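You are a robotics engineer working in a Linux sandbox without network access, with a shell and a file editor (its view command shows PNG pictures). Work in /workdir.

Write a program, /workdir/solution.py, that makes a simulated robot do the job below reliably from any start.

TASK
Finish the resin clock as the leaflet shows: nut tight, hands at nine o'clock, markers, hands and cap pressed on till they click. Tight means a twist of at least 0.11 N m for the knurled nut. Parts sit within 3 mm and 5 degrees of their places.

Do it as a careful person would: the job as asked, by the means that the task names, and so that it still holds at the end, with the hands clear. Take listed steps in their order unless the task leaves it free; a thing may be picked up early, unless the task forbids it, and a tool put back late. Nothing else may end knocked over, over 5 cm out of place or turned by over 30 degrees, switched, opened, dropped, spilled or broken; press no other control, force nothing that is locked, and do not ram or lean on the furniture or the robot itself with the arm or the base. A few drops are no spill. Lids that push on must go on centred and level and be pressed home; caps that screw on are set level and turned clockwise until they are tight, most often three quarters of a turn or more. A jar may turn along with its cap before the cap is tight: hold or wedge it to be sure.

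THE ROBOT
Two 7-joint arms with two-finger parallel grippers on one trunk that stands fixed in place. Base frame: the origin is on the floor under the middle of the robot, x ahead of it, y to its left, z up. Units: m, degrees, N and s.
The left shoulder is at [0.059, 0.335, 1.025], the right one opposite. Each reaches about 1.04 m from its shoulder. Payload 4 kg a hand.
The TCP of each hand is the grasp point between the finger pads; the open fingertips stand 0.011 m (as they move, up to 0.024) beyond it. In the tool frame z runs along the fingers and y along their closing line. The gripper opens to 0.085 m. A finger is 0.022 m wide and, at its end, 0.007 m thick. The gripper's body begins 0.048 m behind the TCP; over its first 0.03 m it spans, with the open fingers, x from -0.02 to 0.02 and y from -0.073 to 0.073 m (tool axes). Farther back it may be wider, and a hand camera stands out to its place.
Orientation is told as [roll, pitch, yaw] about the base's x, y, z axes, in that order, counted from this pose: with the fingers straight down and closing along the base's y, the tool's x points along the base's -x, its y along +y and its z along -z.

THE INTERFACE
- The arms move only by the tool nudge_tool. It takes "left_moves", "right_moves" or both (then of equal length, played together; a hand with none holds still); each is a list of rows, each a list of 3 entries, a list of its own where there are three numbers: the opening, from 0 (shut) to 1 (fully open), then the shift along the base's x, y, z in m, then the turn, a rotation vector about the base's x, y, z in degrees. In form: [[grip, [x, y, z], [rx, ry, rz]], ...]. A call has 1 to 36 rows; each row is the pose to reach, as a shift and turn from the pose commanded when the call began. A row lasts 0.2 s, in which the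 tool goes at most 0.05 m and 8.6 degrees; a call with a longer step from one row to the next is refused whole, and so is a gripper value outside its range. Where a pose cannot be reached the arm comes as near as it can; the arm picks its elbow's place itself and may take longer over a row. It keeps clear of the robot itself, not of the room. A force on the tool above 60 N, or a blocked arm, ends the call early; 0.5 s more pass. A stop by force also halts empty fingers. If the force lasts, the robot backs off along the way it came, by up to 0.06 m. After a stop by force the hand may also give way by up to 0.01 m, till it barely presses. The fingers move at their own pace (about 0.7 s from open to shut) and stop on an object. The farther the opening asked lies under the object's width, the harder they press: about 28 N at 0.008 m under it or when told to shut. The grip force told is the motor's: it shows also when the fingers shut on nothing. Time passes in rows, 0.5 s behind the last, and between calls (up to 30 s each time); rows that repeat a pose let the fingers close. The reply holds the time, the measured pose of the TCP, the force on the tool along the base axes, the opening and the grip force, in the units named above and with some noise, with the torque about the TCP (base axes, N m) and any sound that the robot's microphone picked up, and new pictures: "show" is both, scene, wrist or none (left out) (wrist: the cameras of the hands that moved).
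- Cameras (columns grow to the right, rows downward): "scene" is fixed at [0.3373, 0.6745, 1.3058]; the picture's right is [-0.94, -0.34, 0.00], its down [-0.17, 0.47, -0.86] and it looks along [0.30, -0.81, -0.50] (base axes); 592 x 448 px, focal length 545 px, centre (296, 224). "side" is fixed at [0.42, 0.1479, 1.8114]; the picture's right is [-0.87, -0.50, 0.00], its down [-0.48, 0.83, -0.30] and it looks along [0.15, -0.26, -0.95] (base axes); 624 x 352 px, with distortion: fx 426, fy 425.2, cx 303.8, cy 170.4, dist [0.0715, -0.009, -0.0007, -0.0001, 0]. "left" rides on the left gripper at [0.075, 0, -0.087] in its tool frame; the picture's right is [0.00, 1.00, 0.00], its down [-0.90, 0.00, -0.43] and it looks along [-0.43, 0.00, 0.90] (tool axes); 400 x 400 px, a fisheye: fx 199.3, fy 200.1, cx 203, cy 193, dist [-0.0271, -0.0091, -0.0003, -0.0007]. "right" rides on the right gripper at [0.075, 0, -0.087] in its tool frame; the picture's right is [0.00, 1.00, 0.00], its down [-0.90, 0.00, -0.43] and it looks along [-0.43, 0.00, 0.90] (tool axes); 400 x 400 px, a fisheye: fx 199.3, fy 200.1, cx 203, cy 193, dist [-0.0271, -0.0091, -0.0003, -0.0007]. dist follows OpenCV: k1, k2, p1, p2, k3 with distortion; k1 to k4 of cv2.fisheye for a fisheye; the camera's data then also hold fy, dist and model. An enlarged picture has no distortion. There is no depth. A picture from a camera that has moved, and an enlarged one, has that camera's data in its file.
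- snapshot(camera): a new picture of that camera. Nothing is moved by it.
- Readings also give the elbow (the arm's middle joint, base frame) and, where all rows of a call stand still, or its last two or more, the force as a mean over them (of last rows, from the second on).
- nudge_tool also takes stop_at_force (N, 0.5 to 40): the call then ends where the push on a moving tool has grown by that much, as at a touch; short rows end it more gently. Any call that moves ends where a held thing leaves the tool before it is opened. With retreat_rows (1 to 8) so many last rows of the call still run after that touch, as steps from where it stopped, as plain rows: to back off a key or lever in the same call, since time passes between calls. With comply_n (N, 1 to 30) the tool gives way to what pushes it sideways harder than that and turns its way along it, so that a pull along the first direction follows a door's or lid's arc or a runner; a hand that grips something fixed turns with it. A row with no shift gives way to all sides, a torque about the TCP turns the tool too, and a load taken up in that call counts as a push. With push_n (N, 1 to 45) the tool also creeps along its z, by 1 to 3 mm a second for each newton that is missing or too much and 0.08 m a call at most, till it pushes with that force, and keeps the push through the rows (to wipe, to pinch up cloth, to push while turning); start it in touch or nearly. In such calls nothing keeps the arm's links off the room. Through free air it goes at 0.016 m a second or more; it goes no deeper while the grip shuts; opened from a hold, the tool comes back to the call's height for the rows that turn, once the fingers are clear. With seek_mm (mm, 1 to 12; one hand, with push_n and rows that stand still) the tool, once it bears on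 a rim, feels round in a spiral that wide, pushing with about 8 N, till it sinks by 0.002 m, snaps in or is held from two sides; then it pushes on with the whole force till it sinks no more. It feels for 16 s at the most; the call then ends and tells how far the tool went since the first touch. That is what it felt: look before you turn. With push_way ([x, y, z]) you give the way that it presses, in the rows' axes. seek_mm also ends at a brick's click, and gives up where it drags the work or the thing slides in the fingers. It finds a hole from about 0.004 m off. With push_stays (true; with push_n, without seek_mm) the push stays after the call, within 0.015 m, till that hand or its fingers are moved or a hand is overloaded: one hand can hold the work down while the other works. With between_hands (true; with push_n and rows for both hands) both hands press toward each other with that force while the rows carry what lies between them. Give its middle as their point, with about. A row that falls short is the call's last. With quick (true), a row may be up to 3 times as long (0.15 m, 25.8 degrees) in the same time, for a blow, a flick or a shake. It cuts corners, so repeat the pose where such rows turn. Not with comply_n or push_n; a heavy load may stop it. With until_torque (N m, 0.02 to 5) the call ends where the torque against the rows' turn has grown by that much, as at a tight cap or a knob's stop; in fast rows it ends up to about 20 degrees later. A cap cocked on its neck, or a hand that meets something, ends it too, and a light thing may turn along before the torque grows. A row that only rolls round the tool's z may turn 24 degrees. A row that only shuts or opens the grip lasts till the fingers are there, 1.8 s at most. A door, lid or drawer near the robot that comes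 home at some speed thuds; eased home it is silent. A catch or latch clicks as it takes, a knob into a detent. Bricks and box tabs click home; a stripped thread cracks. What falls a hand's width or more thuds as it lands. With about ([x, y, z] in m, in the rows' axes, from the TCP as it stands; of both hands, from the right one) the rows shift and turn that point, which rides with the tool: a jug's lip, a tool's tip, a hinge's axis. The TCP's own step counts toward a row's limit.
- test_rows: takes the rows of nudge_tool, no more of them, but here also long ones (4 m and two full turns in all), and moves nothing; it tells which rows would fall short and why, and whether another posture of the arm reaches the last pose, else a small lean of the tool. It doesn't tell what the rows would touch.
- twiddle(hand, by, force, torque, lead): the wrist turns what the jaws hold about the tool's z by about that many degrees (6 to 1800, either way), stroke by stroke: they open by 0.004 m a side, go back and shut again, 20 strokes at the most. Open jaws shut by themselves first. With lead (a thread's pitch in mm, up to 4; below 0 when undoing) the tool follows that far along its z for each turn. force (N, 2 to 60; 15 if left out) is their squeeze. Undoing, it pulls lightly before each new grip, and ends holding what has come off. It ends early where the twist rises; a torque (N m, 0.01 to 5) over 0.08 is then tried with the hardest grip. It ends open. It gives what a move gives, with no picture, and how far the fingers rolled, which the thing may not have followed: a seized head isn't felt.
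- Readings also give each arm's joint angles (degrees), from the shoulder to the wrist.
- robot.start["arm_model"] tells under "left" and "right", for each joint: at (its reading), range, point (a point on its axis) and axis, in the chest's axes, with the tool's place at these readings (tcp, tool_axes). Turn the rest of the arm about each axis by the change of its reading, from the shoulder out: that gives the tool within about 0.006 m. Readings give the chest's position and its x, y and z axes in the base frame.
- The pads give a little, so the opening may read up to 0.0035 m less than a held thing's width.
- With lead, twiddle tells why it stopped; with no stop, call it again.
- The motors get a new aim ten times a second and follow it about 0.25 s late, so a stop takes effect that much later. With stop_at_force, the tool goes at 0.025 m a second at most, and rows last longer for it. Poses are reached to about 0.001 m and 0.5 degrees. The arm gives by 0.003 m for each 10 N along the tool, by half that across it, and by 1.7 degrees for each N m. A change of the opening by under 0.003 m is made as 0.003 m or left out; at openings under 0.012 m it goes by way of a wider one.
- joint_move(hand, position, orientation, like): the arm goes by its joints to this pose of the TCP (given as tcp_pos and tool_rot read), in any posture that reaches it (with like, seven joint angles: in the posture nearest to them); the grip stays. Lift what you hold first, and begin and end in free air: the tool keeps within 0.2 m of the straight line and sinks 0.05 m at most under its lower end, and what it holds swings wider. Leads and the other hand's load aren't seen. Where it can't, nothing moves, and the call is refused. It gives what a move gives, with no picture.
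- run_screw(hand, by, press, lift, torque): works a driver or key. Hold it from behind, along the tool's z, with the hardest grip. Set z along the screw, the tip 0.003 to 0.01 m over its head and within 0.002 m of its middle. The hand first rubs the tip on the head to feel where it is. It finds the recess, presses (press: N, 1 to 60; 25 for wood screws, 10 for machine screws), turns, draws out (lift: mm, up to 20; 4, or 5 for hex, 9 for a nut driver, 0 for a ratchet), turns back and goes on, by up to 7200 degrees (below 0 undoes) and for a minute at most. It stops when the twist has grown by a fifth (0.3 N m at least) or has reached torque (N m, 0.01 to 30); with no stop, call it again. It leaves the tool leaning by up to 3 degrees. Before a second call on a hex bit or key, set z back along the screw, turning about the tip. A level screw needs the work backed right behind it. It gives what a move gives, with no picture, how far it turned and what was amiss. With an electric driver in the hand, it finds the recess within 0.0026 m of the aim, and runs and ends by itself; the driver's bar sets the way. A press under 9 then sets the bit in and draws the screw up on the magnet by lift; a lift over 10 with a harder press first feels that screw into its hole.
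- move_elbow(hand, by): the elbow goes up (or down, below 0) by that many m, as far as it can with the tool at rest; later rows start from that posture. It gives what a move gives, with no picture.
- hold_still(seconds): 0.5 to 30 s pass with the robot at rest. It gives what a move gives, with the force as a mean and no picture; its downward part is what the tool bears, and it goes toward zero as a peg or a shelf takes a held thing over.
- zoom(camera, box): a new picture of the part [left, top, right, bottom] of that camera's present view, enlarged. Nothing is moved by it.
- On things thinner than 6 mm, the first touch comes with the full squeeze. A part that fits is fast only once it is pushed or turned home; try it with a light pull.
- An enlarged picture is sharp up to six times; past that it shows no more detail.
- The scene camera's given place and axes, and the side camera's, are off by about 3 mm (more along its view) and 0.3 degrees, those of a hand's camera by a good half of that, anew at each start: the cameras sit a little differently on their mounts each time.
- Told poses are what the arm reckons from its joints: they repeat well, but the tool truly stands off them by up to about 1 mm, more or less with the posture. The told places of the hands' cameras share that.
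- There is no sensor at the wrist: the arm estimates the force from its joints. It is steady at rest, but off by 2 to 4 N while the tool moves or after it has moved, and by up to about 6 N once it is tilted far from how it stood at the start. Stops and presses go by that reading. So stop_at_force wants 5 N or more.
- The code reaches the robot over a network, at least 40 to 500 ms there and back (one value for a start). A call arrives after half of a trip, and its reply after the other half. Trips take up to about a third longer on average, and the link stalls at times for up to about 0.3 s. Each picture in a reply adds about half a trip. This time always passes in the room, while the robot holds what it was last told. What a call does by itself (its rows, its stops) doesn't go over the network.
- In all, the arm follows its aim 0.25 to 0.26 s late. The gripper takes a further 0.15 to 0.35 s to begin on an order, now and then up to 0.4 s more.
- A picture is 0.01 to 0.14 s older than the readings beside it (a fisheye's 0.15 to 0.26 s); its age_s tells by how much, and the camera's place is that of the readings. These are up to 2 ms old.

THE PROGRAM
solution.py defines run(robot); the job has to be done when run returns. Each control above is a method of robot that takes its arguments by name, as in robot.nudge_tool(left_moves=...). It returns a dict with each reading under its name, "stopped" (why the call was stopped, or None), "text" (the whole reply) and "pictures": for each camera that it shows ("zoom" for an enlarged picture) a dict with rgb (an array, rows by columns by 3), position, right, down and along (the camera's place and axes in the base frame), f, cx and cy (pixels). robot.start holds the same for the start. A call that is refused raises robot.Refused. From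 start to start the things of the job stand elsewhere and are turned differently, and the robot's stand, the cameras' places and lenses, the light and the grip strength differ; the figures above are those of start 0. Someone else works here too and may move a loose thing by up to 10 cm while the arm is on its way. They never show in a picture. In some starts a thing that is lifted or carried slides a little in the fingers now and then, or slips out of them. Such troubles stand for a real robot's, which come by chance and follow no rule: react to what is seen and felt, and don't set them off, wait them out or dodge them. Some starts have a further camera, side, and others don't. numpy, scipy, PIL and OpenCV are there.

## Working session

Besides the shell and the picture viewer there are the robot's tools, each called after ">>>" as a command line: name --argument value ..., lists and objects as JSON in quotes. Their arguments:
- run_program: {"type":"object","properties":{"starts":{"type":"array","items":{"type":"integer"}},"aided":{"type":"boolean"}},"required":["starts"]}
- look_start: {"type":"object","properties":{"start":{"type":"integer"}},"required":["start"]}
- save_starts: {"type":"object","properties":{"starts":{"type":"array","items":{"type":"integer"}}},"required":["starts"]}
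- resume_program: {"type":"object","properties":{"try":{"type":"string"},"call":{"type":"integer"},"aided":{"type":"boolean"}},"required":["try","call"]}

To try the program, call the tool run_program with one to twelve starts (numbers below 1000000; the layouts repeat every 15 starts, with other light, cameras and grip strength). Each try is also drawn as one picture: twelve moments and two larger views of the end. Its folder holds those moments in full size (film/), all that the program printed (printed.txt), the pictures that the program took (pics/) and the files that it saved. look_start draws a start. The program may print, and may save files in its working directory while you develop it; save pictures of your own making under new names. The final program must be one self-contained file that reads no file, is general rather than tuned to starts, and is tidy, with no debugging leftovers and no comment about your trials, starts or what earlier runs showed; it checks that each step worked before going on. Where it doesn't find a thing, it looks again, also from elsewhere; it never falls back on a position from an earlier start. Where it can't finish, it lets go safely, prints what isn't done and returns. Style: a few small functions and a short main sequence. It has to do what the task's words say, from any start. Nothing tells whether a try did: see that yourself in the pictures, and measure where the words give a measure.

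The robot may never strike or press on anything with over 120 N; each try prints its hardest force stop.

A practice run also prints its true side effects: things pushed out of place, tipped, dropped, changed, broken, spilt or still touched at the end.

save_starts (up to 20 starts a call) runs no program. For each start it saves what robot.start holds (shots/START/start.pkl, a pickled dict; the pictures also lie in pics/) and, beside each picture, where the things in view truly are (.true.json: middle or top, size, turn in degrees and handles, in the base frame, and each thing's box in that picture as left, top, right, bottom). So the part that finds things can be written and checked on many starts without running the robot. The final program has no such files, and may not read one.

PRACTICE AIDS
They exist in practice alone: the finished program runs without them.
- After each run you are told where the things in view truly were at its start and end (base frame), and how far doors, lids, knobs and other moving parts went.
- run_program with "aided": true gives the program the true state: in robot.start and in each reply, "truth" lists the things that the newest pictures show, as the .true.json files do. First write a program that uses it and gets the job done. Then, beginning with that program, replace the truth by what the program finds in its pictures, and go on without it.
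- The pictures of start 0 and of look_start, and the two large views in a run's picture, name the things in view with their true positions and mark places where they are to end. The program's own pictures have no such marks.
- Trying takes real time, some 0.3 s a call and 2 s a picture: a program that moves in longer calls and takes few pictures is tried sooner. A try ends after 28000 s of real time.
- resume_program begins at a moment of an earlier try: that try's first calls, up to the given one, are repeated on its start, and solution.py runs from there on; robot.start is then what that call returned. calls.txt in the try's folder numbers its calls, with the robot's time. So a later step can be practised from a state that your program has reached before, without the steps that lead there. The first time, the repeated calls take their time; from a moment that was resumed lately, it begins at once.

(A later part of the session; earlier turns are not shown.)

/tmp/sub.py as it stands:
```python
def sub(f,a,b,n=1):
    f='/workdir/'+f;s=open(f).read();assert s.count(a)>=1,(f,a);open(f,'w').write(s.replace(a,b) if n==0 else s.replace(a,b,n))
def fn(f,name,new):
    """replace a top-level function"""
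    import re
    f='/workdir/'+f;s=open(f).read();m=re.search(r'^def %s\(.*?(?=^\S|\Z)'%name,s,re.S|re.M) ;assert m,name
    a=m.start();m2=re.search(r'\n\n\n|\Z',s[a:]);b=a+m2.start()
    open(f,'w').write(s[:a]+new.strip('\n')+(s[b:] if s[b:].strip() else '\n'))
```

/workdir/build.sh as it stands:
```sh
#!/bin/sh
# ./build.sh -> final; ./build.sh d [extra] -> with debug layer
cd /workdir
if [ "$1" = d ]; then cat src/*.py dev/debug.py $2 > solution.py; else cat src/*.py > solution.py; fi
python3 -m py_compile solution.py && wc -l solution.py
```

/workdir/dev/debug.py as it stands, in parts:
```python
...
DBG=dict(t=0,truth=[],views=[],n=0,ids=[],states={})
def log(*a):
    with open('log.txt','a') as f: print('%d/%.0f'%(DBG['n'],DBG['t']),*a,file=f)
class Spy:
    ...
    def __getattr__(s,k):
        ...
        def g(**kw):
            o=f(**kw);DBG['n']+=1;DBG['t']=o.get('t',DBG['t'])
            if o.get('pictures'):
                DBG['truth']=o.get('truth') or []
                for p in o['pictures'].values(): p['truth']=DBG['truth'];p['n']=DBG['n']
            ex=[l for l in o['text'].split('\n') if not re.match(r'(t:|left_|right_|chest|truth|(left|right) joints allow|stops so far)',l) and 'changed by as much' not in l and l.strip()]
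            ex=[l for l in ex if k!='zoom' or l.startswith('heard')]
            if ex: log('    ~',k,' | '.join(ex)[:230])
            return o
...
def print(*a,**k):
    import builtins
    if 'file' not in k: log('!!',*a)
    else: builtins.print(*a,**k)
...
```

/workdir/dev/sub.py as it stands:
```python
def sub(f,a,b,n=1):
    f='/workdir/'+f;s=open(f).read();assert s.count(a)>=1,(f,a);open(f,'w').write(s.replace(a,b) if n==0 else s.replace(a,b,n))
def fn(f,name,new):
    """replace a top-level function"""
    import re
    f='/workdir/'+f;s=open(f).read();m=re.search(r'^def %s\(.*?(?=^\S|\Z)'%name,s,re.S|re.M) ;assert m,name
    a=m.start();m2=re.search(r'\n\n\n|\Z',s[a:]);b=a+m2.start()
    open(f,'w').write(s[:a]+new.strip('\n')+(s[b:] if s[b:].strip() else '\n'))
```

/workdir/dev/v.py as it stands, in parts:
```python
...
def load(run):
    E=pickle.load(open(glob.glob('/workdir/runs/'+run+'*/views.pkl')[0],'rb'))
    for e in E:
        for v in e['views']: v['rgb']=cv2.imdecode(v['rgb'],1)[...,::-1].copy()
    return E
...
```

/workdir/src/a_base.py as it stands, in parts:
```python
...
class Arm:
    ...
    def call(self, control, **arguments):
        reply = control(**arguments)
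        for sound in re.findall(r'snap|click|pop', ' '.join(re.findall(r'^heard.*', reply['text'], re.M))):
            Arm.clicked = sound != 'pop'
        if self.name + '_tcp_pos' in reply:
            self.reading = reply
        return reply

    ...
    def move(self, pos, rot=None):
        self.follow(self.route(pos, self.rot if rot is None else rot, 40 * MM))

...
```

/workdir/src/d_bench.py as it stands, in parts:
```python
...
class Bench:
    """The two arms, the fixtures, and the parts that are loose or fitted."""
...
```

View /workdir/runs/037_start202/film.png

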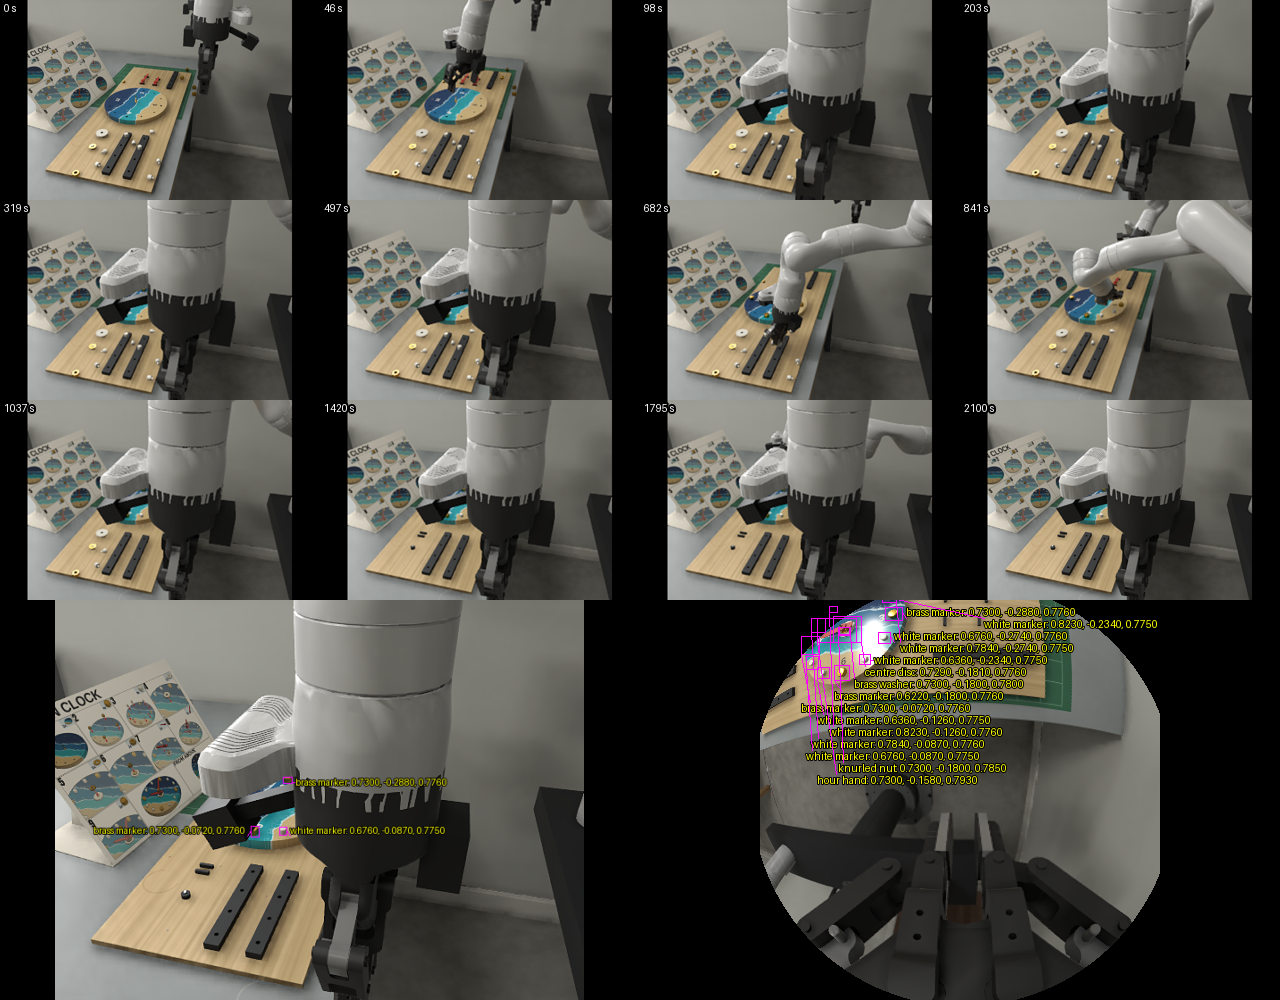

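```bash
cd /workdir; sed -n '/== step minute/,$p' runs/037_start202/log.txt | cut -c1-170 | head -90; cat dev/v.py | head -40
```

```text
917/1757 == step minute hand 1
917/1757 pick right minute hand [ 770.4 -402.3  760.4]U m0.77 yaw-89.6 twist -85 lean 15 open 28 rise -1.0 
918/1760     ~ nudge_tool right hand out of reach, approached as far as the arm can: row 7 (row 7: joint 7 at its end (1 is at the shoulder); short by 0.005 m and 2.0 deg
919/1760     ~ nudge_tool right hand out of reach, approached as far as the arm can: row 1 (row 1: joint 7 at its end (1 is at the shoulder); short by 0.013 m and 6.0 deg
920/1760   relocate minute hand [ 771.4 -401.0  760.4]U m0.85 yaw-89.4 shift [ 1.0  1.3 -0.0] turn 0.0 truth:none
921/1762     ~ nudge_tool right hand out of reach, approached as far as the arm can: row 1 (row 1: joint 7 at its end (1 is at the shoulder); short by 0.014 m and 6.0 deg
926/1782     ~ nudge_tool stopped in row 1 (right hand): the held thing left the tool; the commanded pose is now the measured one
926/1782   take right off [ 1.2 -0.1 -4.1] w0.0 F [-1.6  0.5  1.9]
926/1782 !! minute hand: the fingers hold 0 mm instead of 18; trying again
932/1789 identify [ 863.7 -379.1] cap [ 862.3 -373.5  758.3]L-76/t90 m0.57 truth:none
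932/1789 identify LEAN [ 863.7 -379.1] cap [ 863.5 -376.2  755.0]L-100/t12 m0.71 truth:none
932/1789 take_stock 0.09 missing ['minute hand']
938/1798 identify [ 785.8 -406.2] minute hand [ 785.8 -404.9  758.7]L-83/t6 m0.79 yaw-77.8 truth:none
938/1798 identify LEAN [ 785.8 -406.2] minute hand [ 785.7 -404.7  759.0]L-109/t9 m0.71 yaw-77.7 truth:none
938/1798 stock done; missing []
938/1798 pick right minute hand [ 785.8 -404.9  758.7]L-83/t6 m0.79 yaw-77.8 twist -70 lean 9 open 28 rise -1.0 
939/1802     ~ nudge_tool right hand out of reach, approached as far as the arm can: row 5 (row 5: joint 7 at its end (1 is at the shoulder); short by 0.013 m and 6.0 deg
940/1802     ~ nudge_tool right hand out of reach, approached as far as the arm can: row 1 (row 1: joint 7 at its end (1 is at the shoulder); short by 0.013 m and 6.0 deg
941/1802   relocate minute hand [ 784.6 -404.9  758.7]L-83/t6 m0.86 yaw-77.6 shift [-1.1  0.1  0.1] turn 0.0 truth:none
942/1804     ~ nudge_tool right hand out of reach, approached as far as the arm can: row 1 (row 1: joint 7 at its end (1 is at the shoulder); short by 0.013 m and 6.0 deg
943/1806     ~ nudge_tool right hand out of reach, approached as far as the arm can: row 6 (row 6: joint 7 at its end (1 is at the shoulder); short by 0.003 m and 1.0 deg
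944/1808     ~ nudge_tool right hand out of reach, approached as far as the arm can: row 6 (row 6: joint 7 at its end (1 is at the shoulder); short by 0.003 m and 1.0 deg
945/1808     ~ nudge_tool right hand out of reach, approached as far as the arm can: row 1 (row 1: joint 7 at its end (1 is at the shoulder); short by 0.011 m and 0.0 deg
945/1808   take right off [ 45.7  34.4 -63.9] w28.5 F [0.1 0.7 1.8]
945/1808 !! minute hand: the fingers met something on their way to the minute hand; trying again
950/1814 identify [ 863.3 -377.2] cap [ 863.6 -378.4  752.8]U m0.83 truth:none
950/1814 take_stock 0.09 missing ['minute hand']
956/1820 identify [ 785.8 -405.9] minute hand [ 785.6 -404.7  759.0]L-82/t6 m0.79 yaw-77.7 truth:none
956/1820 identify LEAN [ 785.8 -405.9] minute hand [ 785.0 -404.4  759.6]L-24/t13 m0.71 yaw-77.5 truth:none
956/1820 stock done; missing []
956/1820 pick right minute hand [ 785.6 -404.7  759.0]L-82/t6 m0.79 yaw-77.7 twist -70 lean 9 open 28 rise -1.0 
957/1824     ~ nudge_tool right hand out of reach, approached as far as the arm can: row 5 (row 5: joint 7 at its end (1 is at the shoulder); short by 0.013 m and 6.0 deg
958/1824     ~ nudge_tool right hand out of reach, approached as far as the arm can: row 1 (row 1: joint 7 at its end (1 is at the shoulder); short by 0.011 m and 6.0 deg
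959/1824   relocate minute hand [ 784.9 -405.4  759.0]L-82/t6 m0.87 yaw-77.6 shift [-0.7 -0.7  0.0] turn 0.0 truth:none
960/1826     ~ nudge_tool right hand out of reach, approached as far as the arm can: row 1 (row 1: joint 7 at its end (1 is at the shoulder); short by 0.013 m and 6.0 deg
961/1828     ~ nudge_tool right hand out of reach, approached as far as the arm can: row 6 (row 6: joint 7 at its end (1 is at the shoulder); short by 0.003 m and 1.0 deg
962/1830     ~ nudge_tool right hand out of reach, approached as far as the arm can: row 6 (row 6: joint 7 at its end (1 is at the shoulder); short by 0.003 m and 1.0 deg
963/1830     ~ nudge_tool right hand out of reach, approached as far as the arm can: row 1 (row 1: joint 7 at its end (1 is at the shoulder); short by 0.011 m and 0.0 deg
963/1830   take right off [ 44.4  33.6 -63.3] w27.9 F [-1.1 -0.3  2.1]
963/1830 !! minute hand: the fingers met something on their way to the minute hand; trying again
968/1835 identify [ 863.6 -378.4] cap [ 864.0 -379.1  752.6]U m0.58 truth:none
968/1835 identify LEAN [ 863.6 -378.4] cap [ 863.8 -377.4  754.3]L-109/t11 m0.71 truth:none
968/1835 take_stock 0.09 missing ['minute hand']
974/1844 identify [ 785.6 -406.7] minute hand [ 785.7 -405.1  758.8]L-83/t7 m0.78 yaw-77.8 truth:none
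974/1844 identify LEAN [ 785.6 -406.7] minute hand [ 785.6 -404.8  759.0]L-106/t9 m0.71 yaw-77.6 truth:none
974/1844 stock done; missing []
974/1844 pick right minute hand [ 785.7 -405.1  758.8]L-83/t7 m0.78 yaw-77.8 twist -71 lean 35 open 28 rise -1.0 
975/1848     ~ nudge_tool right hand out of reach, approached as far as the arm can: row 5 (row 5: joint 7 at its end (1 is at the shoulder); short by 0.003 m and 2.0 deg
976/1849     ~ nudge_tool right hand out of reach, approached as far as the arm can: row 1 (row 1: joint 7 at its end (1 is at the shoulder); short by 0.012 m and 5.0 deg
977/1849   relocate minute hand [ 785.0 -404.4  758.9]L-82/t7 m0.84 yaw-77.6 shift [-0.7  0.8  0.1] turn 0.0 truth:none
978/1850     ~ nudge_tool right hand out of reach, approached as far as the arm can: row 1 (row 1: joint 7 at its end (1 is at the shoulder); short by 0.011 m and 5.0 deg
979/1852     ~ nudge_tool right hand out of reach, approached as far as the arm can: row 4 (row 4: joint 7 at its end (1 is at the shoulder); short by 0.003 m and 0.0 deg
980/1853     ~ nudge_tool right hand out of reach, approached as far as the arm can: row 4 (row 4: joint 7 at its end (1 is at the shoulder); short by 0.003 m and 0.0 deg
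981/1854     ~ nudge_tool right hand out of reach, approached as far as the arm can: row 1 (row 1: joint 7 at its end (1 is at the shoulder); short by 0.011 m and 0.0 deg
981/1854   take right off [ 73.8  38.6 -38.2] w27.9 F [-1.5  0.5  1.1]
981/1854 !! minute hand: the fingers met something on their way to the minute hand; trying again
985/1858 identify [ 863.4 -378.3] cap [ 864.2 -378.9  752.1]U m0.58 truth:none
985/1858 identify LEAN [ 863.4 -378.3] cap [ 864.6 -377.5  753.6]L-134/t13 m0.59 truth:none
985/1858 take_stock 0.09 missing ['minute hand']
991/1868 identify [ 785.7 -406.1] minute hand [ 785.6 -405.2  758.2]L-82/t7 m0.78 yaw-77.8 truth:none
991/1868 identify LEAN [ 785.7 -406.1] minute hand [ 785.4 -405.0  758.3]L-100/t9 m0.71 yaw-77.7 truth:none
991/1868 stock done; missing []
991/1868 pick right minute hand [ 785.6 -405.2  758.2]L-82/t7 m0.78 yaw-77.8 twist -71 lean 35 open 28 rise -1.0 
992/1871     ~ nudge_tool right hand out of reach, approached as far as the arm can: row 6 (row 6: joint 7 at its end (1 is at the shoulder); short by 0.01 m and 4.0 degr
993/1872     ~ nudge_tool right hand out of reach, approached as far as the arm can: row 1 (row 1: joint 7 at its end (1 is at the shoulder); short by 0.012 m and 5.0 deg
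994/1872   relocate minute hand [ 785.0 -404.2  758.3]L-82/t7 m0.85 yaw-77.5 shift [-0.6  0.9  0.1] turn 0.0 truth:none
995/1874     ~ nudge_tool right hand out of reach, approached as far as the arm can: row 1 (row 1: joint 7 at its end (1 is at the shoulder); short by 0.011 m and 5.0 deg
996/1875     ~ nudge_tool right hand out of reach, approached as far as the arm can: row 4 (row 4: joint 7 at its end (1 is at the shoulder); short by 0.003 m and 0.0 deg
997/1877     ~ nudge_tool right hand out of reach, approached as far as the arm can: row 6 (row 6: joint 7 at its end (1 is at the shoulder); short by 0.003 m and 1.0 deg
998/1878     ~ nudge_tool right hand out of reach, approached as far as the arm can: row 1 (row 1: joint 7 at its end (1 is at the shoulder); short by 0.009 m and 0.0 deg
998/1878   take right off [ 68.4  36.9 -40.4] w27.9 F [0.0 0.7 0.9]
998/1878 !! minute hand: the fingers met something on their way to the minute hand; trying again
1002/1882 identify [ 863.8 -378.4] cap [ 863.7 -379.2  752.2]U m0.57 truth:none
1002/1882 identify LEAN [ 863.8 -378.4] cap [ 864.1 -378.3  753.0]L-136/t12 m0.64 truth:none
1002/1882 take_stock 0.09 missing ['minute hand']
1008/1891 identify [ 785.6 -406.2] minute hand [ 785.8 -405.6  758.7]U m0.80 yaw-77.9 truth:none
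1008/1891 identify LEAN [ 785.6 -406.2] minute hand [ 785.8 -405.4  759.1]L-112/t8 m0.73 yaw-77.8 truth:none
1008/1891 stock done; missing []
1008/1891 pick right minute hand [ 785.8 -405.6  758.7]U m0.80 yaw-77.9 twist -41 lean 25 open 28 rise 1.0 
1009/1895     ~ nudge_tool right hand out of reach, approached as far as the arm can: row 6 (row 6: joint 7 at its end (1 is at the shoulder); short by 0.016 m and 4.0 de
1010/1896     ~ nudge_tool right hand out of reach, approached as far as the arm can: row 1 (row 1: joint 7 at its end (1 is at the shoulder); short by 0.027 m and 4.0 de
1011/1896   relocate minute hand [ 785.5 -405.1  758.8]U m0.80 yaw-77.6 shift [-0.4  0.5  0.0] turn 0.0 truth:none
1012/1897     ~ nudge_tool right hand out of reach, approached as far as the arm can: row 1 (row 1: joint 7 at its end (1 is at the shoulder); short by 0.028 m and 4.0 de
1013/1899     ~ nudge_tool right hand out of reach, approached as far as the arm can: row 6 (row 6: joint 7 at its end (1 is at the shoulder); short by 0.003 m and 1.0 de
1014/1901     ~ nudge_tool right hand out of reach, approached as far as the arm can: row 5 (row 5: joint 7 at its end (1 is at the shoulder); short by 0.003 m and 0.0 de
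1015/1902   take right off [ 16.1  17.2 -71.3] w27.6 F [-1.9  0.9  2.3]
1015/1902 !! minute hand: the fingers met something on their way to the minute hand; trying again
1019/1906 identify [ 863.3 -379.0] cap [ 864.1 -379.1  752.2]U m0.56 truth:none
1019/1906 identify LEAN [ 863.3 -379.0] cap [ 862.1 -379.2  753.6]L57/t15 m0.62 truth:none
1019/1906 take_stock 0.09 missing ['minute hand']
"""python3 dev/v.py RUN size cols n1 n2 ... : draws the kept views (with fitted outlines) of those call numbers -> pics/a.png"""
import sys,pickle,glob,numpy as np,cv2
exec(''.join(open(f).read() for f in sorted(glob.glob('/workdir/src/*.py'))))
def load(run):
    E=pickle.load(open(glob.glob('/workdir/runs/'+run+'*/views.pkl')[0],'rb'))
    for e in E:
        for v in e['views']: v['rgb']=cv2.imdecode(v['rgb'],1)[...,::-1].copy()
    return E
def draw(v,shape=None,pos=None,rot=None,col=(0,255,0),im=None):
    im=v['rgb'].copy() if im is None else im
    if shape is not None:
        for p in project(v,outline(shape,pos,rot,v['position'])[0]): cv2.circle(im,(int(round(p[0])),int(round(p[1]))),1,col,-1)
    return im
def sheet(ims,sz,cols):
    W=np.zeros((((len(ims)+cols-1)//cols)*sz,min(cols,len(ims))*sz,3),np.uint8)
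    for i,(t,im) in enumerate(ims):
        s=sz/max(im.shape[:2]);im=cv2.resize(im,None,fx=s,fy=s,interpolation=cv2.INTER_AREA)[:sz,:sz].copy();cv2.putText(im,t,(3,13),0,0.45,(255,0,255),1)
        W[i//cols*sz:i//cols*sz+im.shape[0],i%cols*sz:i%cols*sz+im.shape[1]]=im
    cv2.imwrite('/workdir/pics/a.png',W[...,::-1])
if __name__=='__main__':
    ims=[];sz,cols=int(sys.argv[1]),int(sys.argv[2])
    for a in sys.argv[3:]:
        if '_' in a: E=load(a);continue
        lo,hi=map(int,(a.split('-')*2)[:2])
        for e in E:
            if lo<=e['n']<=hi:
                for v in e['views']:
                    if e['tag']=='seat': im=draw(v,Shape(*e['shape']),e['pos'],np.eye(3))
                    elif e.get('part'): im=draw(v,SHAPES[e['part'][0]],*e['part'][1:])
                    elif e.get('prior'): im=draw(v,SHAPES[e['prior'][0]],*e['prior'][1:],(255,0,0))
                    else: im=draw(v)
                    ims.append(('%s %d'%(e['tag'],e['n']),im))
    sheet(ims,sz,cols)
```

```bash
cd /workdir; ls runs/037_start202 | head -20; sed -n '915,920p' runs/037_start202/calls.txt | cut -c1-300; for d in runs/03[0-7]*; do echo $d $(grep -c 'out of reach' $d/log.txt); done | awk '$2>0' ; grep -n 'out of reach' runs/037_start202/log.txt | head -8 | cut -c1-260; grep -h 'out of reach' runs/03[0-7]*/log.txt | sed 's/.*nudge_tool //; s/row [0-9]*/row/g; s/short by.*//' | sort | uniq -c | sort -rn | head
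```

```text
calls.txt
film
film.png
log.txt
pics
printed.txt
solution.py
states.pkl
views.pkl
915 1756.1 s nudge_tool
916 1757.4 s nudge_tool
917 1757.5 s zoom
918 1759.8 s nudge_tool
919 1760.5 s nudge_tool
920 1760.5 s zoom
runs/030_start31 1
runs/033_start34 7
runs/037_start202 51
67:270/436     ~ nudge_tool right hand out of reach, approached as far as the arm can: row 14 (row 14: joint 6, 7 at its end (1 is at the shoulder); short by 0.006 m and 4.0 degrees)
68:271/437     ~ nudge_tool right hand out of reach, approached as far as the arm can: row 1 (row 1: joint 6, 7 at its end (1 is at the shoulder); short by 0.008 m and 6.0 degrees)
69:272/438     ~ nudge_tool right hand out of reach, approached as far as the arm can: row 1 (row 1: joint 6, 7 at its end (1 is at the shoulder); short by 0.012 m and 5.0 degrees)
71:274/439     ~ nudge_tool right hand out of reach, approached as far as the arm can: row 1 (row 1: joint 6, 7 at its end (1 is at the shoulder); short by 0.013 m and 5.0 degrees)
72:276/447     ~ nudge_tool right hand out of reach, approached as far as the arm can: row 7 (row 7: joint 6, 7 at its end (1 is at the shoulder); short by 0.004 m and 0.0 degrees)
73:277/449     ~ nudge_tool right hand out of reach, approached as far as the arm can: row 7 (row 7: joint 6, 7 at its end (1 is at the shoulder); short by 0.004 m and 1.0 degrees)
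277:884/1692     ~ nudge_tool right hand out of reach, approached as far as the arm can: row 8 (row 8: joint 7 at its end (1 is at the shoulder); short by 0.003 m and 2.0 degrees)
278:885/1693     ~ nudge_tool right hand out of reach, approached as far as the arm can: row 1 (row 1: joint 7 at its end (1 is at the shoulder); short by 0.014 m and 5.0 degrees)
     40 right hand out of reach, approached as far as the arm can: row (row: joint 7 at its end (1 is at the shoulder); 
      7 left hand out of reach, approached as far as the arm can: row (row: joint 7 at its end (1 is at the shoulder); 
      6 right hand out of reach, approached as far as the arm can: row (row: joint 6, 7 at its end (1 is at the shoulder); 
      5 right hand out of reach, approached as far as the arm can: row (row: joint 4 at its end (1 is at the shoulder); 
      1 right hand out of reach, approached as far as the arm can: row (row: joint 4, 5 at its end (1 is at the shoulder); 
```

```bash
cd /workdir; python3 - <<'E'
import pickle,glob,numpy as np
np.set_printoptions(suppress=True,precision=3,linewidth=200)
f=sorted(glob.glob('shots/*/start.pkl'))
print(len(f))
s=pickle.load(open(f[0],'rb'))
for h in('left','right'):
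    m=s['arm_model'][h]
    for k,v in m.items(): print(h,k,np.array(v).tolist())
for g in f[:15]:
    s=pickle.load(open(g,'rb'));print(g,s['left_joint angles'],s['right_joint angles'])
print(s['text'][-900:])
E
```

```text
15
left at [-5.93, 19.98, -43.87, 87.01, 14.0, 78.64, 141.0]
left range [[-175.0, 175.0], [-126.0, 126.0], [-175.0, 175.0], [2.0, 145.0], [-175.0, 175.0], [-117.0, 117.0], [-175.0, 175.0]]
left point [[0.06, 0.33, -0.1284], [0.0594, 0.3353, 0.0], [0.1303, 0.3491, 0.1977], [0.1981, 0.3515, 0.397], [0.3533, 0.218, 0.3574], [0.434, 0.1526, 0.3365], [0.4339, 0.1525, 0.1691]]
left axis [[0.0, 0.0, -1.0], [-0.1033, 0.9946, 0.0], [0.3398, 0.0353, 0.9398], [0.5733, 0.7844, -0.2368], [0.7622, -0.6166, -0.197], [0.629, 0.7774, 0.0004], [0.0003, 0.0003, -1.0]]
left slides [False, False, False, False, False, False, False]
left tcp [0.4339, 0.1525, 0.027]
left tool_axes [[-1.0, -0.0005, -0.0003], [-0.0005, 1.0, 0.0003], [0.0003, 0.0003, -1.0]]
right at [-43.61, 31.8, -80.65, 87.3, 31.5, 87.35, 143.11]
right range [[-175.0, 175.0], [-126.0, 126.0], [-175.0, 175.0], [2.0, 145.0], [-175.0, 175.0], [-117.0, 117.0], [-175.0, 175.0]]
right point [[0.06, -0.33, -0.1284], [0.0563, -0.3339, 0.0], [0.1322, -0.415, 0.1788], [0.2093, -0.487, 0.3609], [0.3724, -0.3572, 0.3548], [0.4568, -0.2933, 0.3499], [0.457, -0.2934, 0.1825]]
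right axis [[0.0, 0.0, 1.0], [0.6897, 0.7241, 0.0], [-0.3815, 0.3634, -0.8499], [-0.4952, 0.696, 0.5199], [-0.7976, -0.6014, 0.0455], [-0.6022, 0.7984, -0.0024], [-0.0021, 0.0014, 1.0]]
right slides [False, False, False, False, False, False, False]
right tcp [0.4573, -0.2936, 0.0404]
right tool_axes [[-1.0, -0.0023, -0.0021], [-0.0023, 1.0, -0.0014], [0.0021, -0.0014, -1.0]]
shots/0/start.pkl [-5.9, 20.0, -43.9, 87.0, 14.0, 78.6, 141.0] [-43.6, 31.8, -80.6, 87.3, 31.5, 87.3, 143.1]
shots/1/start.pkl [-3.4, 31.0, -38.1, 80.0, 19.2, 75.5, 144.5] [-24.8, 34.4, -63.9, 87.1, 31.2, 78.1, 138.3]
shots/10/start.pkl [5.6, 21.2, -33.8, 81.9, 11.8, 80.5, 140.5] [-31.2, 22.1, -73.7, 86.1, 21.2, 87.6, 137.6]
shots/11/start.pkl [7.7, 34.2, -31.8, 70.6, 17.4, 79.8, 142.0] [-40.7, 30.6, -78.8, 82.5, 29.9, 90.7, 144.0]
shots/12/start.pkl [-8.2, 25.8, -36.3, 82.5, 15.4, 76.6, 151.1] [-10.7, 16.3, -45.3, 83.5, 11.5, 84.9, 145.5]
shots/13/start.pkl [7.7, 20.1, -30.8, 78.4, 10.3, 84.2, 142.1] [-35.2, 31.4, -73.7, 83.8, 30.2, 86.9, 142.3]
shots/14/start.pkl [-14.9, 27.0, -46.2, 81.9, 19.5, 79.2, 148.2] [1.0, 19.0, -35.1, 86.1, 11.0, 78.3, 143.2]
shots/2/start.pkl [2.6, 16.4, -31.0, 81.8, 8.5, 84.0, 146.6] [-38.3, 31.0, -72.5, 89.9, 29.9, 81.2, 143.4]
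shots/3/start.pkl [-22.8, 23.8, -50.6, 82.5, 18.4, 82.2, 152.1] [-7.2, 18.0, -44.4, 81.5, 12.5, 85.6, 143.2]
shots/4/start.pkl [3.2, 17.9, -33.2, 77.8, 9.7, 87.0, 144.4] [-30.3, 29.6, -66.5, 82.6, 26.9, 85.2, 144.5]
shots/5/start.pkl [-20.2, 23.7, -46.5, 84.7, 17.2, 78.9, 152.8] [-33.2, 29.9, -70.4, 82.2, 28.0, 87.2, 144.0]
shots/6/start.pkl [-5.2, 32.6, -42.9, 79.5, 22.2, 76.3, 141.7] [-37.9, 31.1, -76.3, 83.5, 30.1, 88.6, 143.1]
shots/7/start.pkl [11.5, 20.3, -26.3, 77.8, 8.9, 83.9, 142.6] [-50.1, 35.0, -85.2, 82.0, 34.9, 93.7, 148.5]
shots/8/start.pkl [14.2, 21.0, -24.1, 77.5, 8.5, 83.1, 142.2] [-29.5, 23.5, -72.9, 88.6, 22.6, 84.5, 135.6]
shots/9/start.pkl [-5.8, 15.1, -37.1, 87.8, 9.1, 80.1, 148.0] [-37.3, 38.2, -79.3, 91.4, 37.9, 82.3, 134.7]
t: 0.0
left_tcp_pos: [0.4241, 0.1772, 1.07]
left_tool_rot: [-0.1, 0.0, 0.0]
left_contact_force: [0.0, 0.0, 0.0]
left_ft_torque: [0.0, 0.0, 0.0]
left_grip_width: 0.0851
left_finger_force: 0.0
left_joint angles: [-5.8, 15.1, -37.1, 87.8, 9.1, 80.1, 148.0]
left_elbow: [0.1652, 0.3471, 1.4318]
right_tcp_pos: [0.4732, -0.2683, 1.0113]
right_tool_rot: [0.0, 0.0, -0.1]
right_contact_force: [0.0, 0.0, 0.0]
right_ft_torque: [0.0, 0.0, 0.0]
right_grip_width: 0.0851
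right_finger_force: 0.1
right_joint angles: [-37.3, 38.2, -79.3, 91.4, 37.9, 82.3, 134.7]
right_elbow: [0.2572, -0.493, 1.3591]
chest position: [0.0, -0.0001, 1.0248]
chest axes: [[1.0, 0.0, 0.0], [0.0, 1.0, 0.0], [0.0, 0.0, 1.0]]
```

```bash
cd /workdir; sed -n '50,82p' runs/037_start202/log.txt | cut -c1-200; sed -n '272,290p' runs/037_start202/log.txt | cut -c1-200; grep -B3 -A2 'out of reach' runs/033_start34/log.txt | cut -c1-200 | head -30
```

```text
230/361 identify [ 661.9 -166.2] brass marker [ 663.2 -171.5  784.6]L92/t91 m0.67 truth:none
230/361 identify LEAN [ 661.9 -166.2] brass marker [ 663.2 -171.5  784.8]L91/t92 m0.60 truth:none
230/361 stock done; missing []
230/361 pick right brass marker [ 663.2 -171.5  784.6]L92/t91 m0.67 twist 78 lean 0 open 18 rise -23.9 
233/370   relocate brass marker [ 663.6 -171.4  784.4]L91/t91 m0.63 shift [ 0.4  0.1 -0.2] turn 0.3 truth:none
236/376   take right off [-0.0 -0.2 -0.0] w8.1 F [ 0.1 -0.5  1.2]
236/376 hand_over from right load axis [1.0 0.0 0.0]
241/385   relocate brass marker [ 660.0 -179.3  819.4]L89/t45 m0.89 shift [-0.3  0.4 -0.8] turn 0.3 truth:none
244/390   take left off [ 0.2 -0.1  0.1] w19.5 F [1.6 1.4 0.3]
249/401   seat [729.8 -71.9 773.4] shift [-0.2 -0.7  0.0] m0.93
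254/408   gauge [ 0.0 -0.0  0.8]
254/408   relocate brass marker [711.1 -59.0 796.8]U m0.78 shift [-0.4  0.3 -0.1] turn 1.1 truth:none
258/413   mate tries 1 at [0.2 0.7 6.2] lean 17
259/414     ~ nudge_tool heard: snap
267/428   press 26 excess 0.7 clicked
267/428 == step brass marker 3
268/429 pick right brass marker [ 516.0 -425.5  751.9]D m0.73 twist -130 lean -20 open 28 rough 
270/436     ~ nudge_tool right hand out of reach, approached as far as the arm can: row 14 (row 14: joint 6, 7 at its end (1 is at the shoulder); short by 0.006 m and 4.0 degrees)
271/437     ~ nudge_tool right hand out of reach, approached as far as the arm can: row 1 (row 1: joint 6, 7 at its end (1 is at the shoulder); short by 0.008 m and 6.0 degrees)
272/438     ~ nudge_tool right hand out of reach, approached as far as the arm can: row 1 (row 1: joint 6, 7 at its end (1 is at the shoulder); short by 0.012 m and 5.0 degrees)
273/438   relocate brass marker [ 516.0 -423.8  751.9]D m0.81 shift [0.0 1.7 0.0] turn 0.0 truth:none
274/439     ~ nudge_tool right hand out of reach, approached as far as the arm can: row 1 (row 1: joint 6, 7 at its end (1 is at the shoulder); short by 0.013 m and 5.0 degrees)
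276/447     ~ nudge_tool right hand out of reach, approached as far as the arm can: row 7 (row 7: joint 6, 7 at its end (1 is at the shoulder); short by 0.004 m and 0.0 degrees)
277/449     ~ nudge_tool right hand out of reach, approached as far as the arm can: row 7 (row 7: joint 6, 7 at its end (1 is at the shoulder); short by 0.004 m and 1.0 degrees)
279/451   take right off [ -14.4   12.3 -100.9] w27.9 F [-1.0  1.0  1.0]
279/451 !! brass marker: the fingers met something on their way to the brass marker; trying again
279/451 take_stock 0.09 missing ['brass marker']
285/459 identify [ 516.7 -425.5] brass marker [ 515.5 -425.3  753.1]D m0.72 truth:none
285/459 stock done; missing []
285/459 pick right brass marker [ 515.5 -425.3  753.1]D m0.72 twist 81 lean -20 open 28 rough 
288/467   relocate brass marker [ 516.2 -425.5  753.0]D m0.78 shift [ 0.7 -0.2 -0.1] turn 0.0 truth:none
291/472   take right off [-0.4  0.1 -0.4] w19.5 F [ 0.4 -0.4  1.3]
291/472 put_down right
872/1671     ~ twiddle fingers rolled: 0.0 | strokes: 2 | stopped: the twist at the wrist rose to the torque asked for
880/1685   press 0 excess 1.7 
883/1688 dial now [ 730.2 -178.9  773.4] yaw 0.4
883/1688 == step hour hand 1
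883/1688 pick right hour hand [ 705.1 -401.7  760.1]U m0.72 yaw-89.9 twist -85 lean 15 open 28 rise -1.0 
884/1692     ~ nudge_tool right hand out of reach, approached as far as the arm can: row 8 (row 8: joint 7 at its end (1 is at the shoulder); short by 0.003 m and 2.0 degrees)
885/1693     ~ nudge_tool right hand out of reach, approached as far as the arm can: row 1 (row 1: joint 7 at its end (1 is at the shoulder); short by 0.014 m and 5.0 degrees)
886/1693   relocate hour hand [ 706.1 -401.1  760.2]U m0.66 yaw-89.8 shift [1.0 0.7 0.1] turn 0.0 truth:none
887/1695     ~ nudge_tool right hand out of reach, approached as far as the arm can: row 1 (row 1: joint 7 at its end (1 is at the shoulder); short by 0.015 m and 5.0 degrees)
892/1715   take right off [ 1.9 -0.8 -3.5] w17.0 F [0.1 0.0 6.1]
895/1723     ~ nudge_tool right hand out of reach, approached as far as the arm can: row 1 (row 1: joint 4 at its end (1 is at the shoulder); short by 0.005 m and 3.0 degrees)
896/1723   seat [ 729.5 -180.1  773.4] shift [-0.7 -1.2  0.0] m0.61
897/1723   relocate hour hand [ 750.0 -214.7  816.5]U m0.56 yaw60.3 shift [-0.9  3.0  0.3] turn 1.0 truth:none
901/1731   mate tries 1 at [ 0.3  0.7 17.5] lean 9
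906/1741   relocate hour hand [ 729.7 -178.8  795.3]U m0.67 yaw91.4 shift [-0.1  0.6  6.3] turn 0.0 truth:none
912/1752     ~ nudge_tool heard: snap
914/1754   press 26 excess 1.3 clicked
917/1757   relocate hour hand [ 729.9 -178.9  793.9]U m0.68 yaw91.1 shift [0.1 0.5 5.0] turn 0.0 truth:none
917/1757 == step minute hand 1
570/990   press 26 excess -0.5 clicked
570/990 == step white marker 8
571/992 pick left white marker [719.5 171.2 758.8]L15/t91 m0.77 twist 29 lean 0 open 22 rough 
573/1000     ~ nudge_tool left hand out of reach, approached as far as the arm can: row 10 (row 10: joint 7 at its end (1 is at the shoulder); short by 0.004 m and 0.0 degrees)
574/1000     ~ nudge_tool left hand out of reach, approached as far as the arm can: row 1 (row 1: joint 7 at its end (1 is at the shoulder); short by 0.03 m and 1.0 degrees)
575/1000   relocate white marker [719.6 171.3 758.8]L15/t91 m0.88 shift [0.2 0.0 0.0] turn 0.2 truth: err[ 0.2  0.7 -0.2] tilt92
576/1002     ~ nudge_tool left hand out of reach, approached as far as the arm can: row 1 (row 1: joint 7 at its end (1 is at the shoulder); short by 0.024 m and 1.0 degrees)
577/1004     ~ nudge_tool left hand out of reach, approached as far as the arm can: row 6 (row 6: joint 7 at its end (1 is at the shoulder); short by 0.004 m and 1.0 degrees)
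578/1006     ~ nudge_tool left hand out of reach, approached as far as the arm can: row 4 (row 4: joint 7 at its end (1 is at the shoulder); short by 0.003 m and 1.0 degrees)
579/1006     ~ nudge_tool left hand out of reach, approached as far as the arm can: row 1 (row 1: joint 7 at its end (1 is at the shoulder); short by 0.011 m and 0.0 degrees)
579/1006   take left off [-27.5 -18.5 -82.4] w21.9 F [0.4 1.9 0.3]
579/1006 !! white marker: the fingers met something on their way to the white marker; trying again
--
656/1140   take left off [ 0.7 -0.2 -0.1] w40.0 F [0.8 0.7 0.1]
660/1145   seat [730.1 -79.9 773.6] shift [-0.3 -0.9 -0.0] m0.86
661/1145   relocate centre disc [723.6 -43.6 818.2]U m0.75 shift [-0.4  0.5 -0.3] turn 3.8 truth: err[-0.6  0.4 -0.3] tilt4
663/1149     ~ nudge_tool left hand out of reach, approached as far as the arm can: row 1 (row 1: joint 7 at its end (1 is at the shoulder); short by 0.003 m and 0.0 degrees)
665/1154   mate tries 1 at [ 0.3 -0.2  4.9] lean 11
672/1166   press 0 excess 0.4 
```

```bash
cd /workdir; python3 - <<'E'
exec(open('/workdir/dev/sub.py').read())
sub('dev/debug.py',"""            if o.get('pictures'):
""","""            if 'left_joint angles' in o:
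                with open('joints.txt','a') as jf: jf.write('%d %s %s\\n'%(DBG['n'],k,' '.join(str(v) for h in('left','right') for kk in('_joint angles','_tcp_pos','_tool_rot','_elbow') for v in o[h+kk])))
            if o.get('pictures'):
""")
E
cat > dev/e.py <<'E'
def experiment(robot):
    b=Bench(robot)
    J=lambda a:np.array(a.reading[a.name+'_joint angles'])
    for a in b.arms:
        rest=a.shoulder+[0.39,0.085*a.side,0.025]
        def jm(like,tag,yaw=180):
            t=DBG['t']
            try: a.call(robot.joint_move,hand=a.name,position=rest.tolist(),orientation=[0,0,yaw],like=like);log(a.name,tag,J(a),'dt %.1f'%(DBG['t']-t),a.pos*1000,np.array(a.reading[a.name+'_elbow'])*1000)
            except robot.Refused as e: log(a.name,tag,'REFUSED',str(e)[:300])
        jm([0,20,0,90,0,70,0],'home')
        a.move(rest+[.1,0,0]);a.move(rest);log('after nudge',J(a))
        jm([0,20,-40,90,-160,-80,150],'flip',150)
        jm([0,20,-40,90,160,-80,150],'flip2',120)
        a.move(rest+[.1,0,0]);a.move(rest);log('after nudge',J(a))
        jm([0,20,0,90,0,70,0],'home')
        jm([0,20,-20,90,10,70,0],'home2')
E
./build.sh d dev/e.py
```

```text
1765 solution.py
```

>>> run_program --starts '[7]' --aided true

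```text
start 7: the program ran to its end; ended at 111 s after 18 calls; force stops 0; side effects: none; picture: runs/038_start7/film.png
truly, at the start (base frame, m): centre disc middle [0.785, 0.03, 0.762], turned -90.0 degrees; brass washer middle [0.785, 0.1, 0.761], turned -90.0 degrees; brass marker middle [0.58, -0.627, 0.75], turned -48.0 degrees; brass marker middle [0.586, -0.482, 0.762], turned 120.0 degrees; brass marker middle [0.515, -0.425, 0.75], turned 8.0 degrees; brass marker middle [0.507, -0.358, 0.75], turned -83.0 degrees; white marker middle [0.695, 0.025, 0.765], turned -90.0 degrees; white marker middle [0.661, 0.046, 0.759], turned 112.0 degrees; white marker middle [0.739, 0.113, 0.759], turned -136.0 degrees; white marker middle [0.73, 0.17, 0.759], turned -26.0 degrees; white marker middle [0.615, -0.025, 0.759], turned 8.0 degrees; white marker middle [0.63, 0.075, 0.765], turned -90.0 degrees; white marker middle [0.556, 0.114, 0.759], turned -71.0 degrees; white marker middle [0.563, 0.177, 0.759], turned -9.0 degrees; knurled nut middle [0.78, 0.214, 0.756], turned 154.0 degrees; hour hand middle [0.705, -0.424, 0.763], turned 90.0 degrees
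truly, at the end (base frame, m): centre disc middle [0.785, 0.03, 0.762], turned -90.0 degrees; brass washer middle [0.785, 0.1, 0.761], turned -90.0 degrees; brass marker middle [0.58, -0.627, 0.75], turned -48.0 degrees; brass marker middle [0.586, -0.482, 0.762], turned 120.0 degrees; brass marker middle [0.515, -0.425, 0.75], turned 8.0 degrees; brass marker middle [0.507, -0.358, 0.75], turned -83.0 degrees; white marker middle [0.695, 0.025, 0.765], turned -90.0 degrees; white marker middle [0.661, 0.046, 0.759], turned 112.0 degrees; white marker middle [0.739, 0.113, 0.759], turned -136.0 degrees; white marker middle [0.73, 0.17, 0.759], turned -26.0 degrees; white marker middle [0.615, -0.025, 0.759], turned 8.0 degrees; white marker middle [0.63, 0.075, 0.765], turned -90.0 degrees; white marker middle [0.556, 0.114, 0.759], turned -71.0 degrees; white marker middle [0.563, 0.177, 0.759], turned -9.0 degrees; knurled nut middle [0.78, 0.214, 0.756], turned 154.0 degrees; hour hand middle [0.705, -0.424, 0.763], turned 90.0 degrees
```

```bash
cd /workdir; cat runs/038*/log.txt | cut -c1-400
```

```text
1/7 left home [-11.6  13.2   1.9  90.7  -0.3  76.2  13.4] dt 7.3 [ 451.4  420.5 1049.8] [ 152.9  354.9 1434.0]
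3/10 after nudge [-11.6  13.1   2.0  90.7  -0.3  76.1  13.5]
4/22 left flip [ -60.9   47.2  -99.3   89.3 -133.1  -97.0  175.3] dt 11.7 [ 450.9  420.1 1050.2] [ 197.1  602.0 1314.9]
5/33 left flip2 [-32.0  15.0 -24.4  89.8   6.3  76.6  66.9] dt 10.5 [ 451.0  420.4 1049.8] [ 146.9  390.9 1432.0]
7/36 after nudge [-33.3  15.2 -26.2  89.9   6.8  76.6  66.3]
8/39 left home [-15.0  13.1  -2.3  90.8   0.4  75.9  12.9] dt 3.5 [ 450.7  419.9 1049.6] [ 149.9  360.2 1435.2]
9/40 left home2 [-15.1  13.1  -2.3  90.8   0.4  75.9  12.9] dt 0.9 [ 450.7  419.9 1049.7] [ 149.9  360.2 1435.2]
10/48 right home [-14.3  12.7  -1.5  91.2   0.3  76.3  12.8] dt 7.6 [ 446.4 -418.6 1050.2] [ 148.0 -357.9 1435.0]
12/51 after nudge [-14.2  12.6  -1.3  91.3   0.2  76.3  12.9]
13/64 right flip [ -60.9   48.2 -101.2   90.1 -132.3  -98.3  113.6] dt 13.2 [ 445.6 -418.5 1050.3] [ 199.1 -607.1 1310.0]
14/93 right flip2 [  1.8  12.4  18.8  92.2 175.7 -76.1 137.7] dt 28.4 [ 445.5 -418.2 1050.0] [ 152.1 -333.1 1435.1]
16/96 after nudge [  3.9  12.5  21.5  92.2 175.2 -76.2 138.3]
17/110 right home [-11.5  12.4   2.2  91.6  -0.6  76.0  14.0] dt 13.8 [ 446.3 -418.5 1050.2] [ 148.0 -353.2 1436.0]
18/111 right home2 [-13.8  12.5  -0.7  91.5   0.0  75.9  13.3] dt 1.0 [ 446.4 -418.5 1050.2] [ 146.9 -357.0 1436.1]
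18/111 real 85 s, cpu 1, rss 88
```

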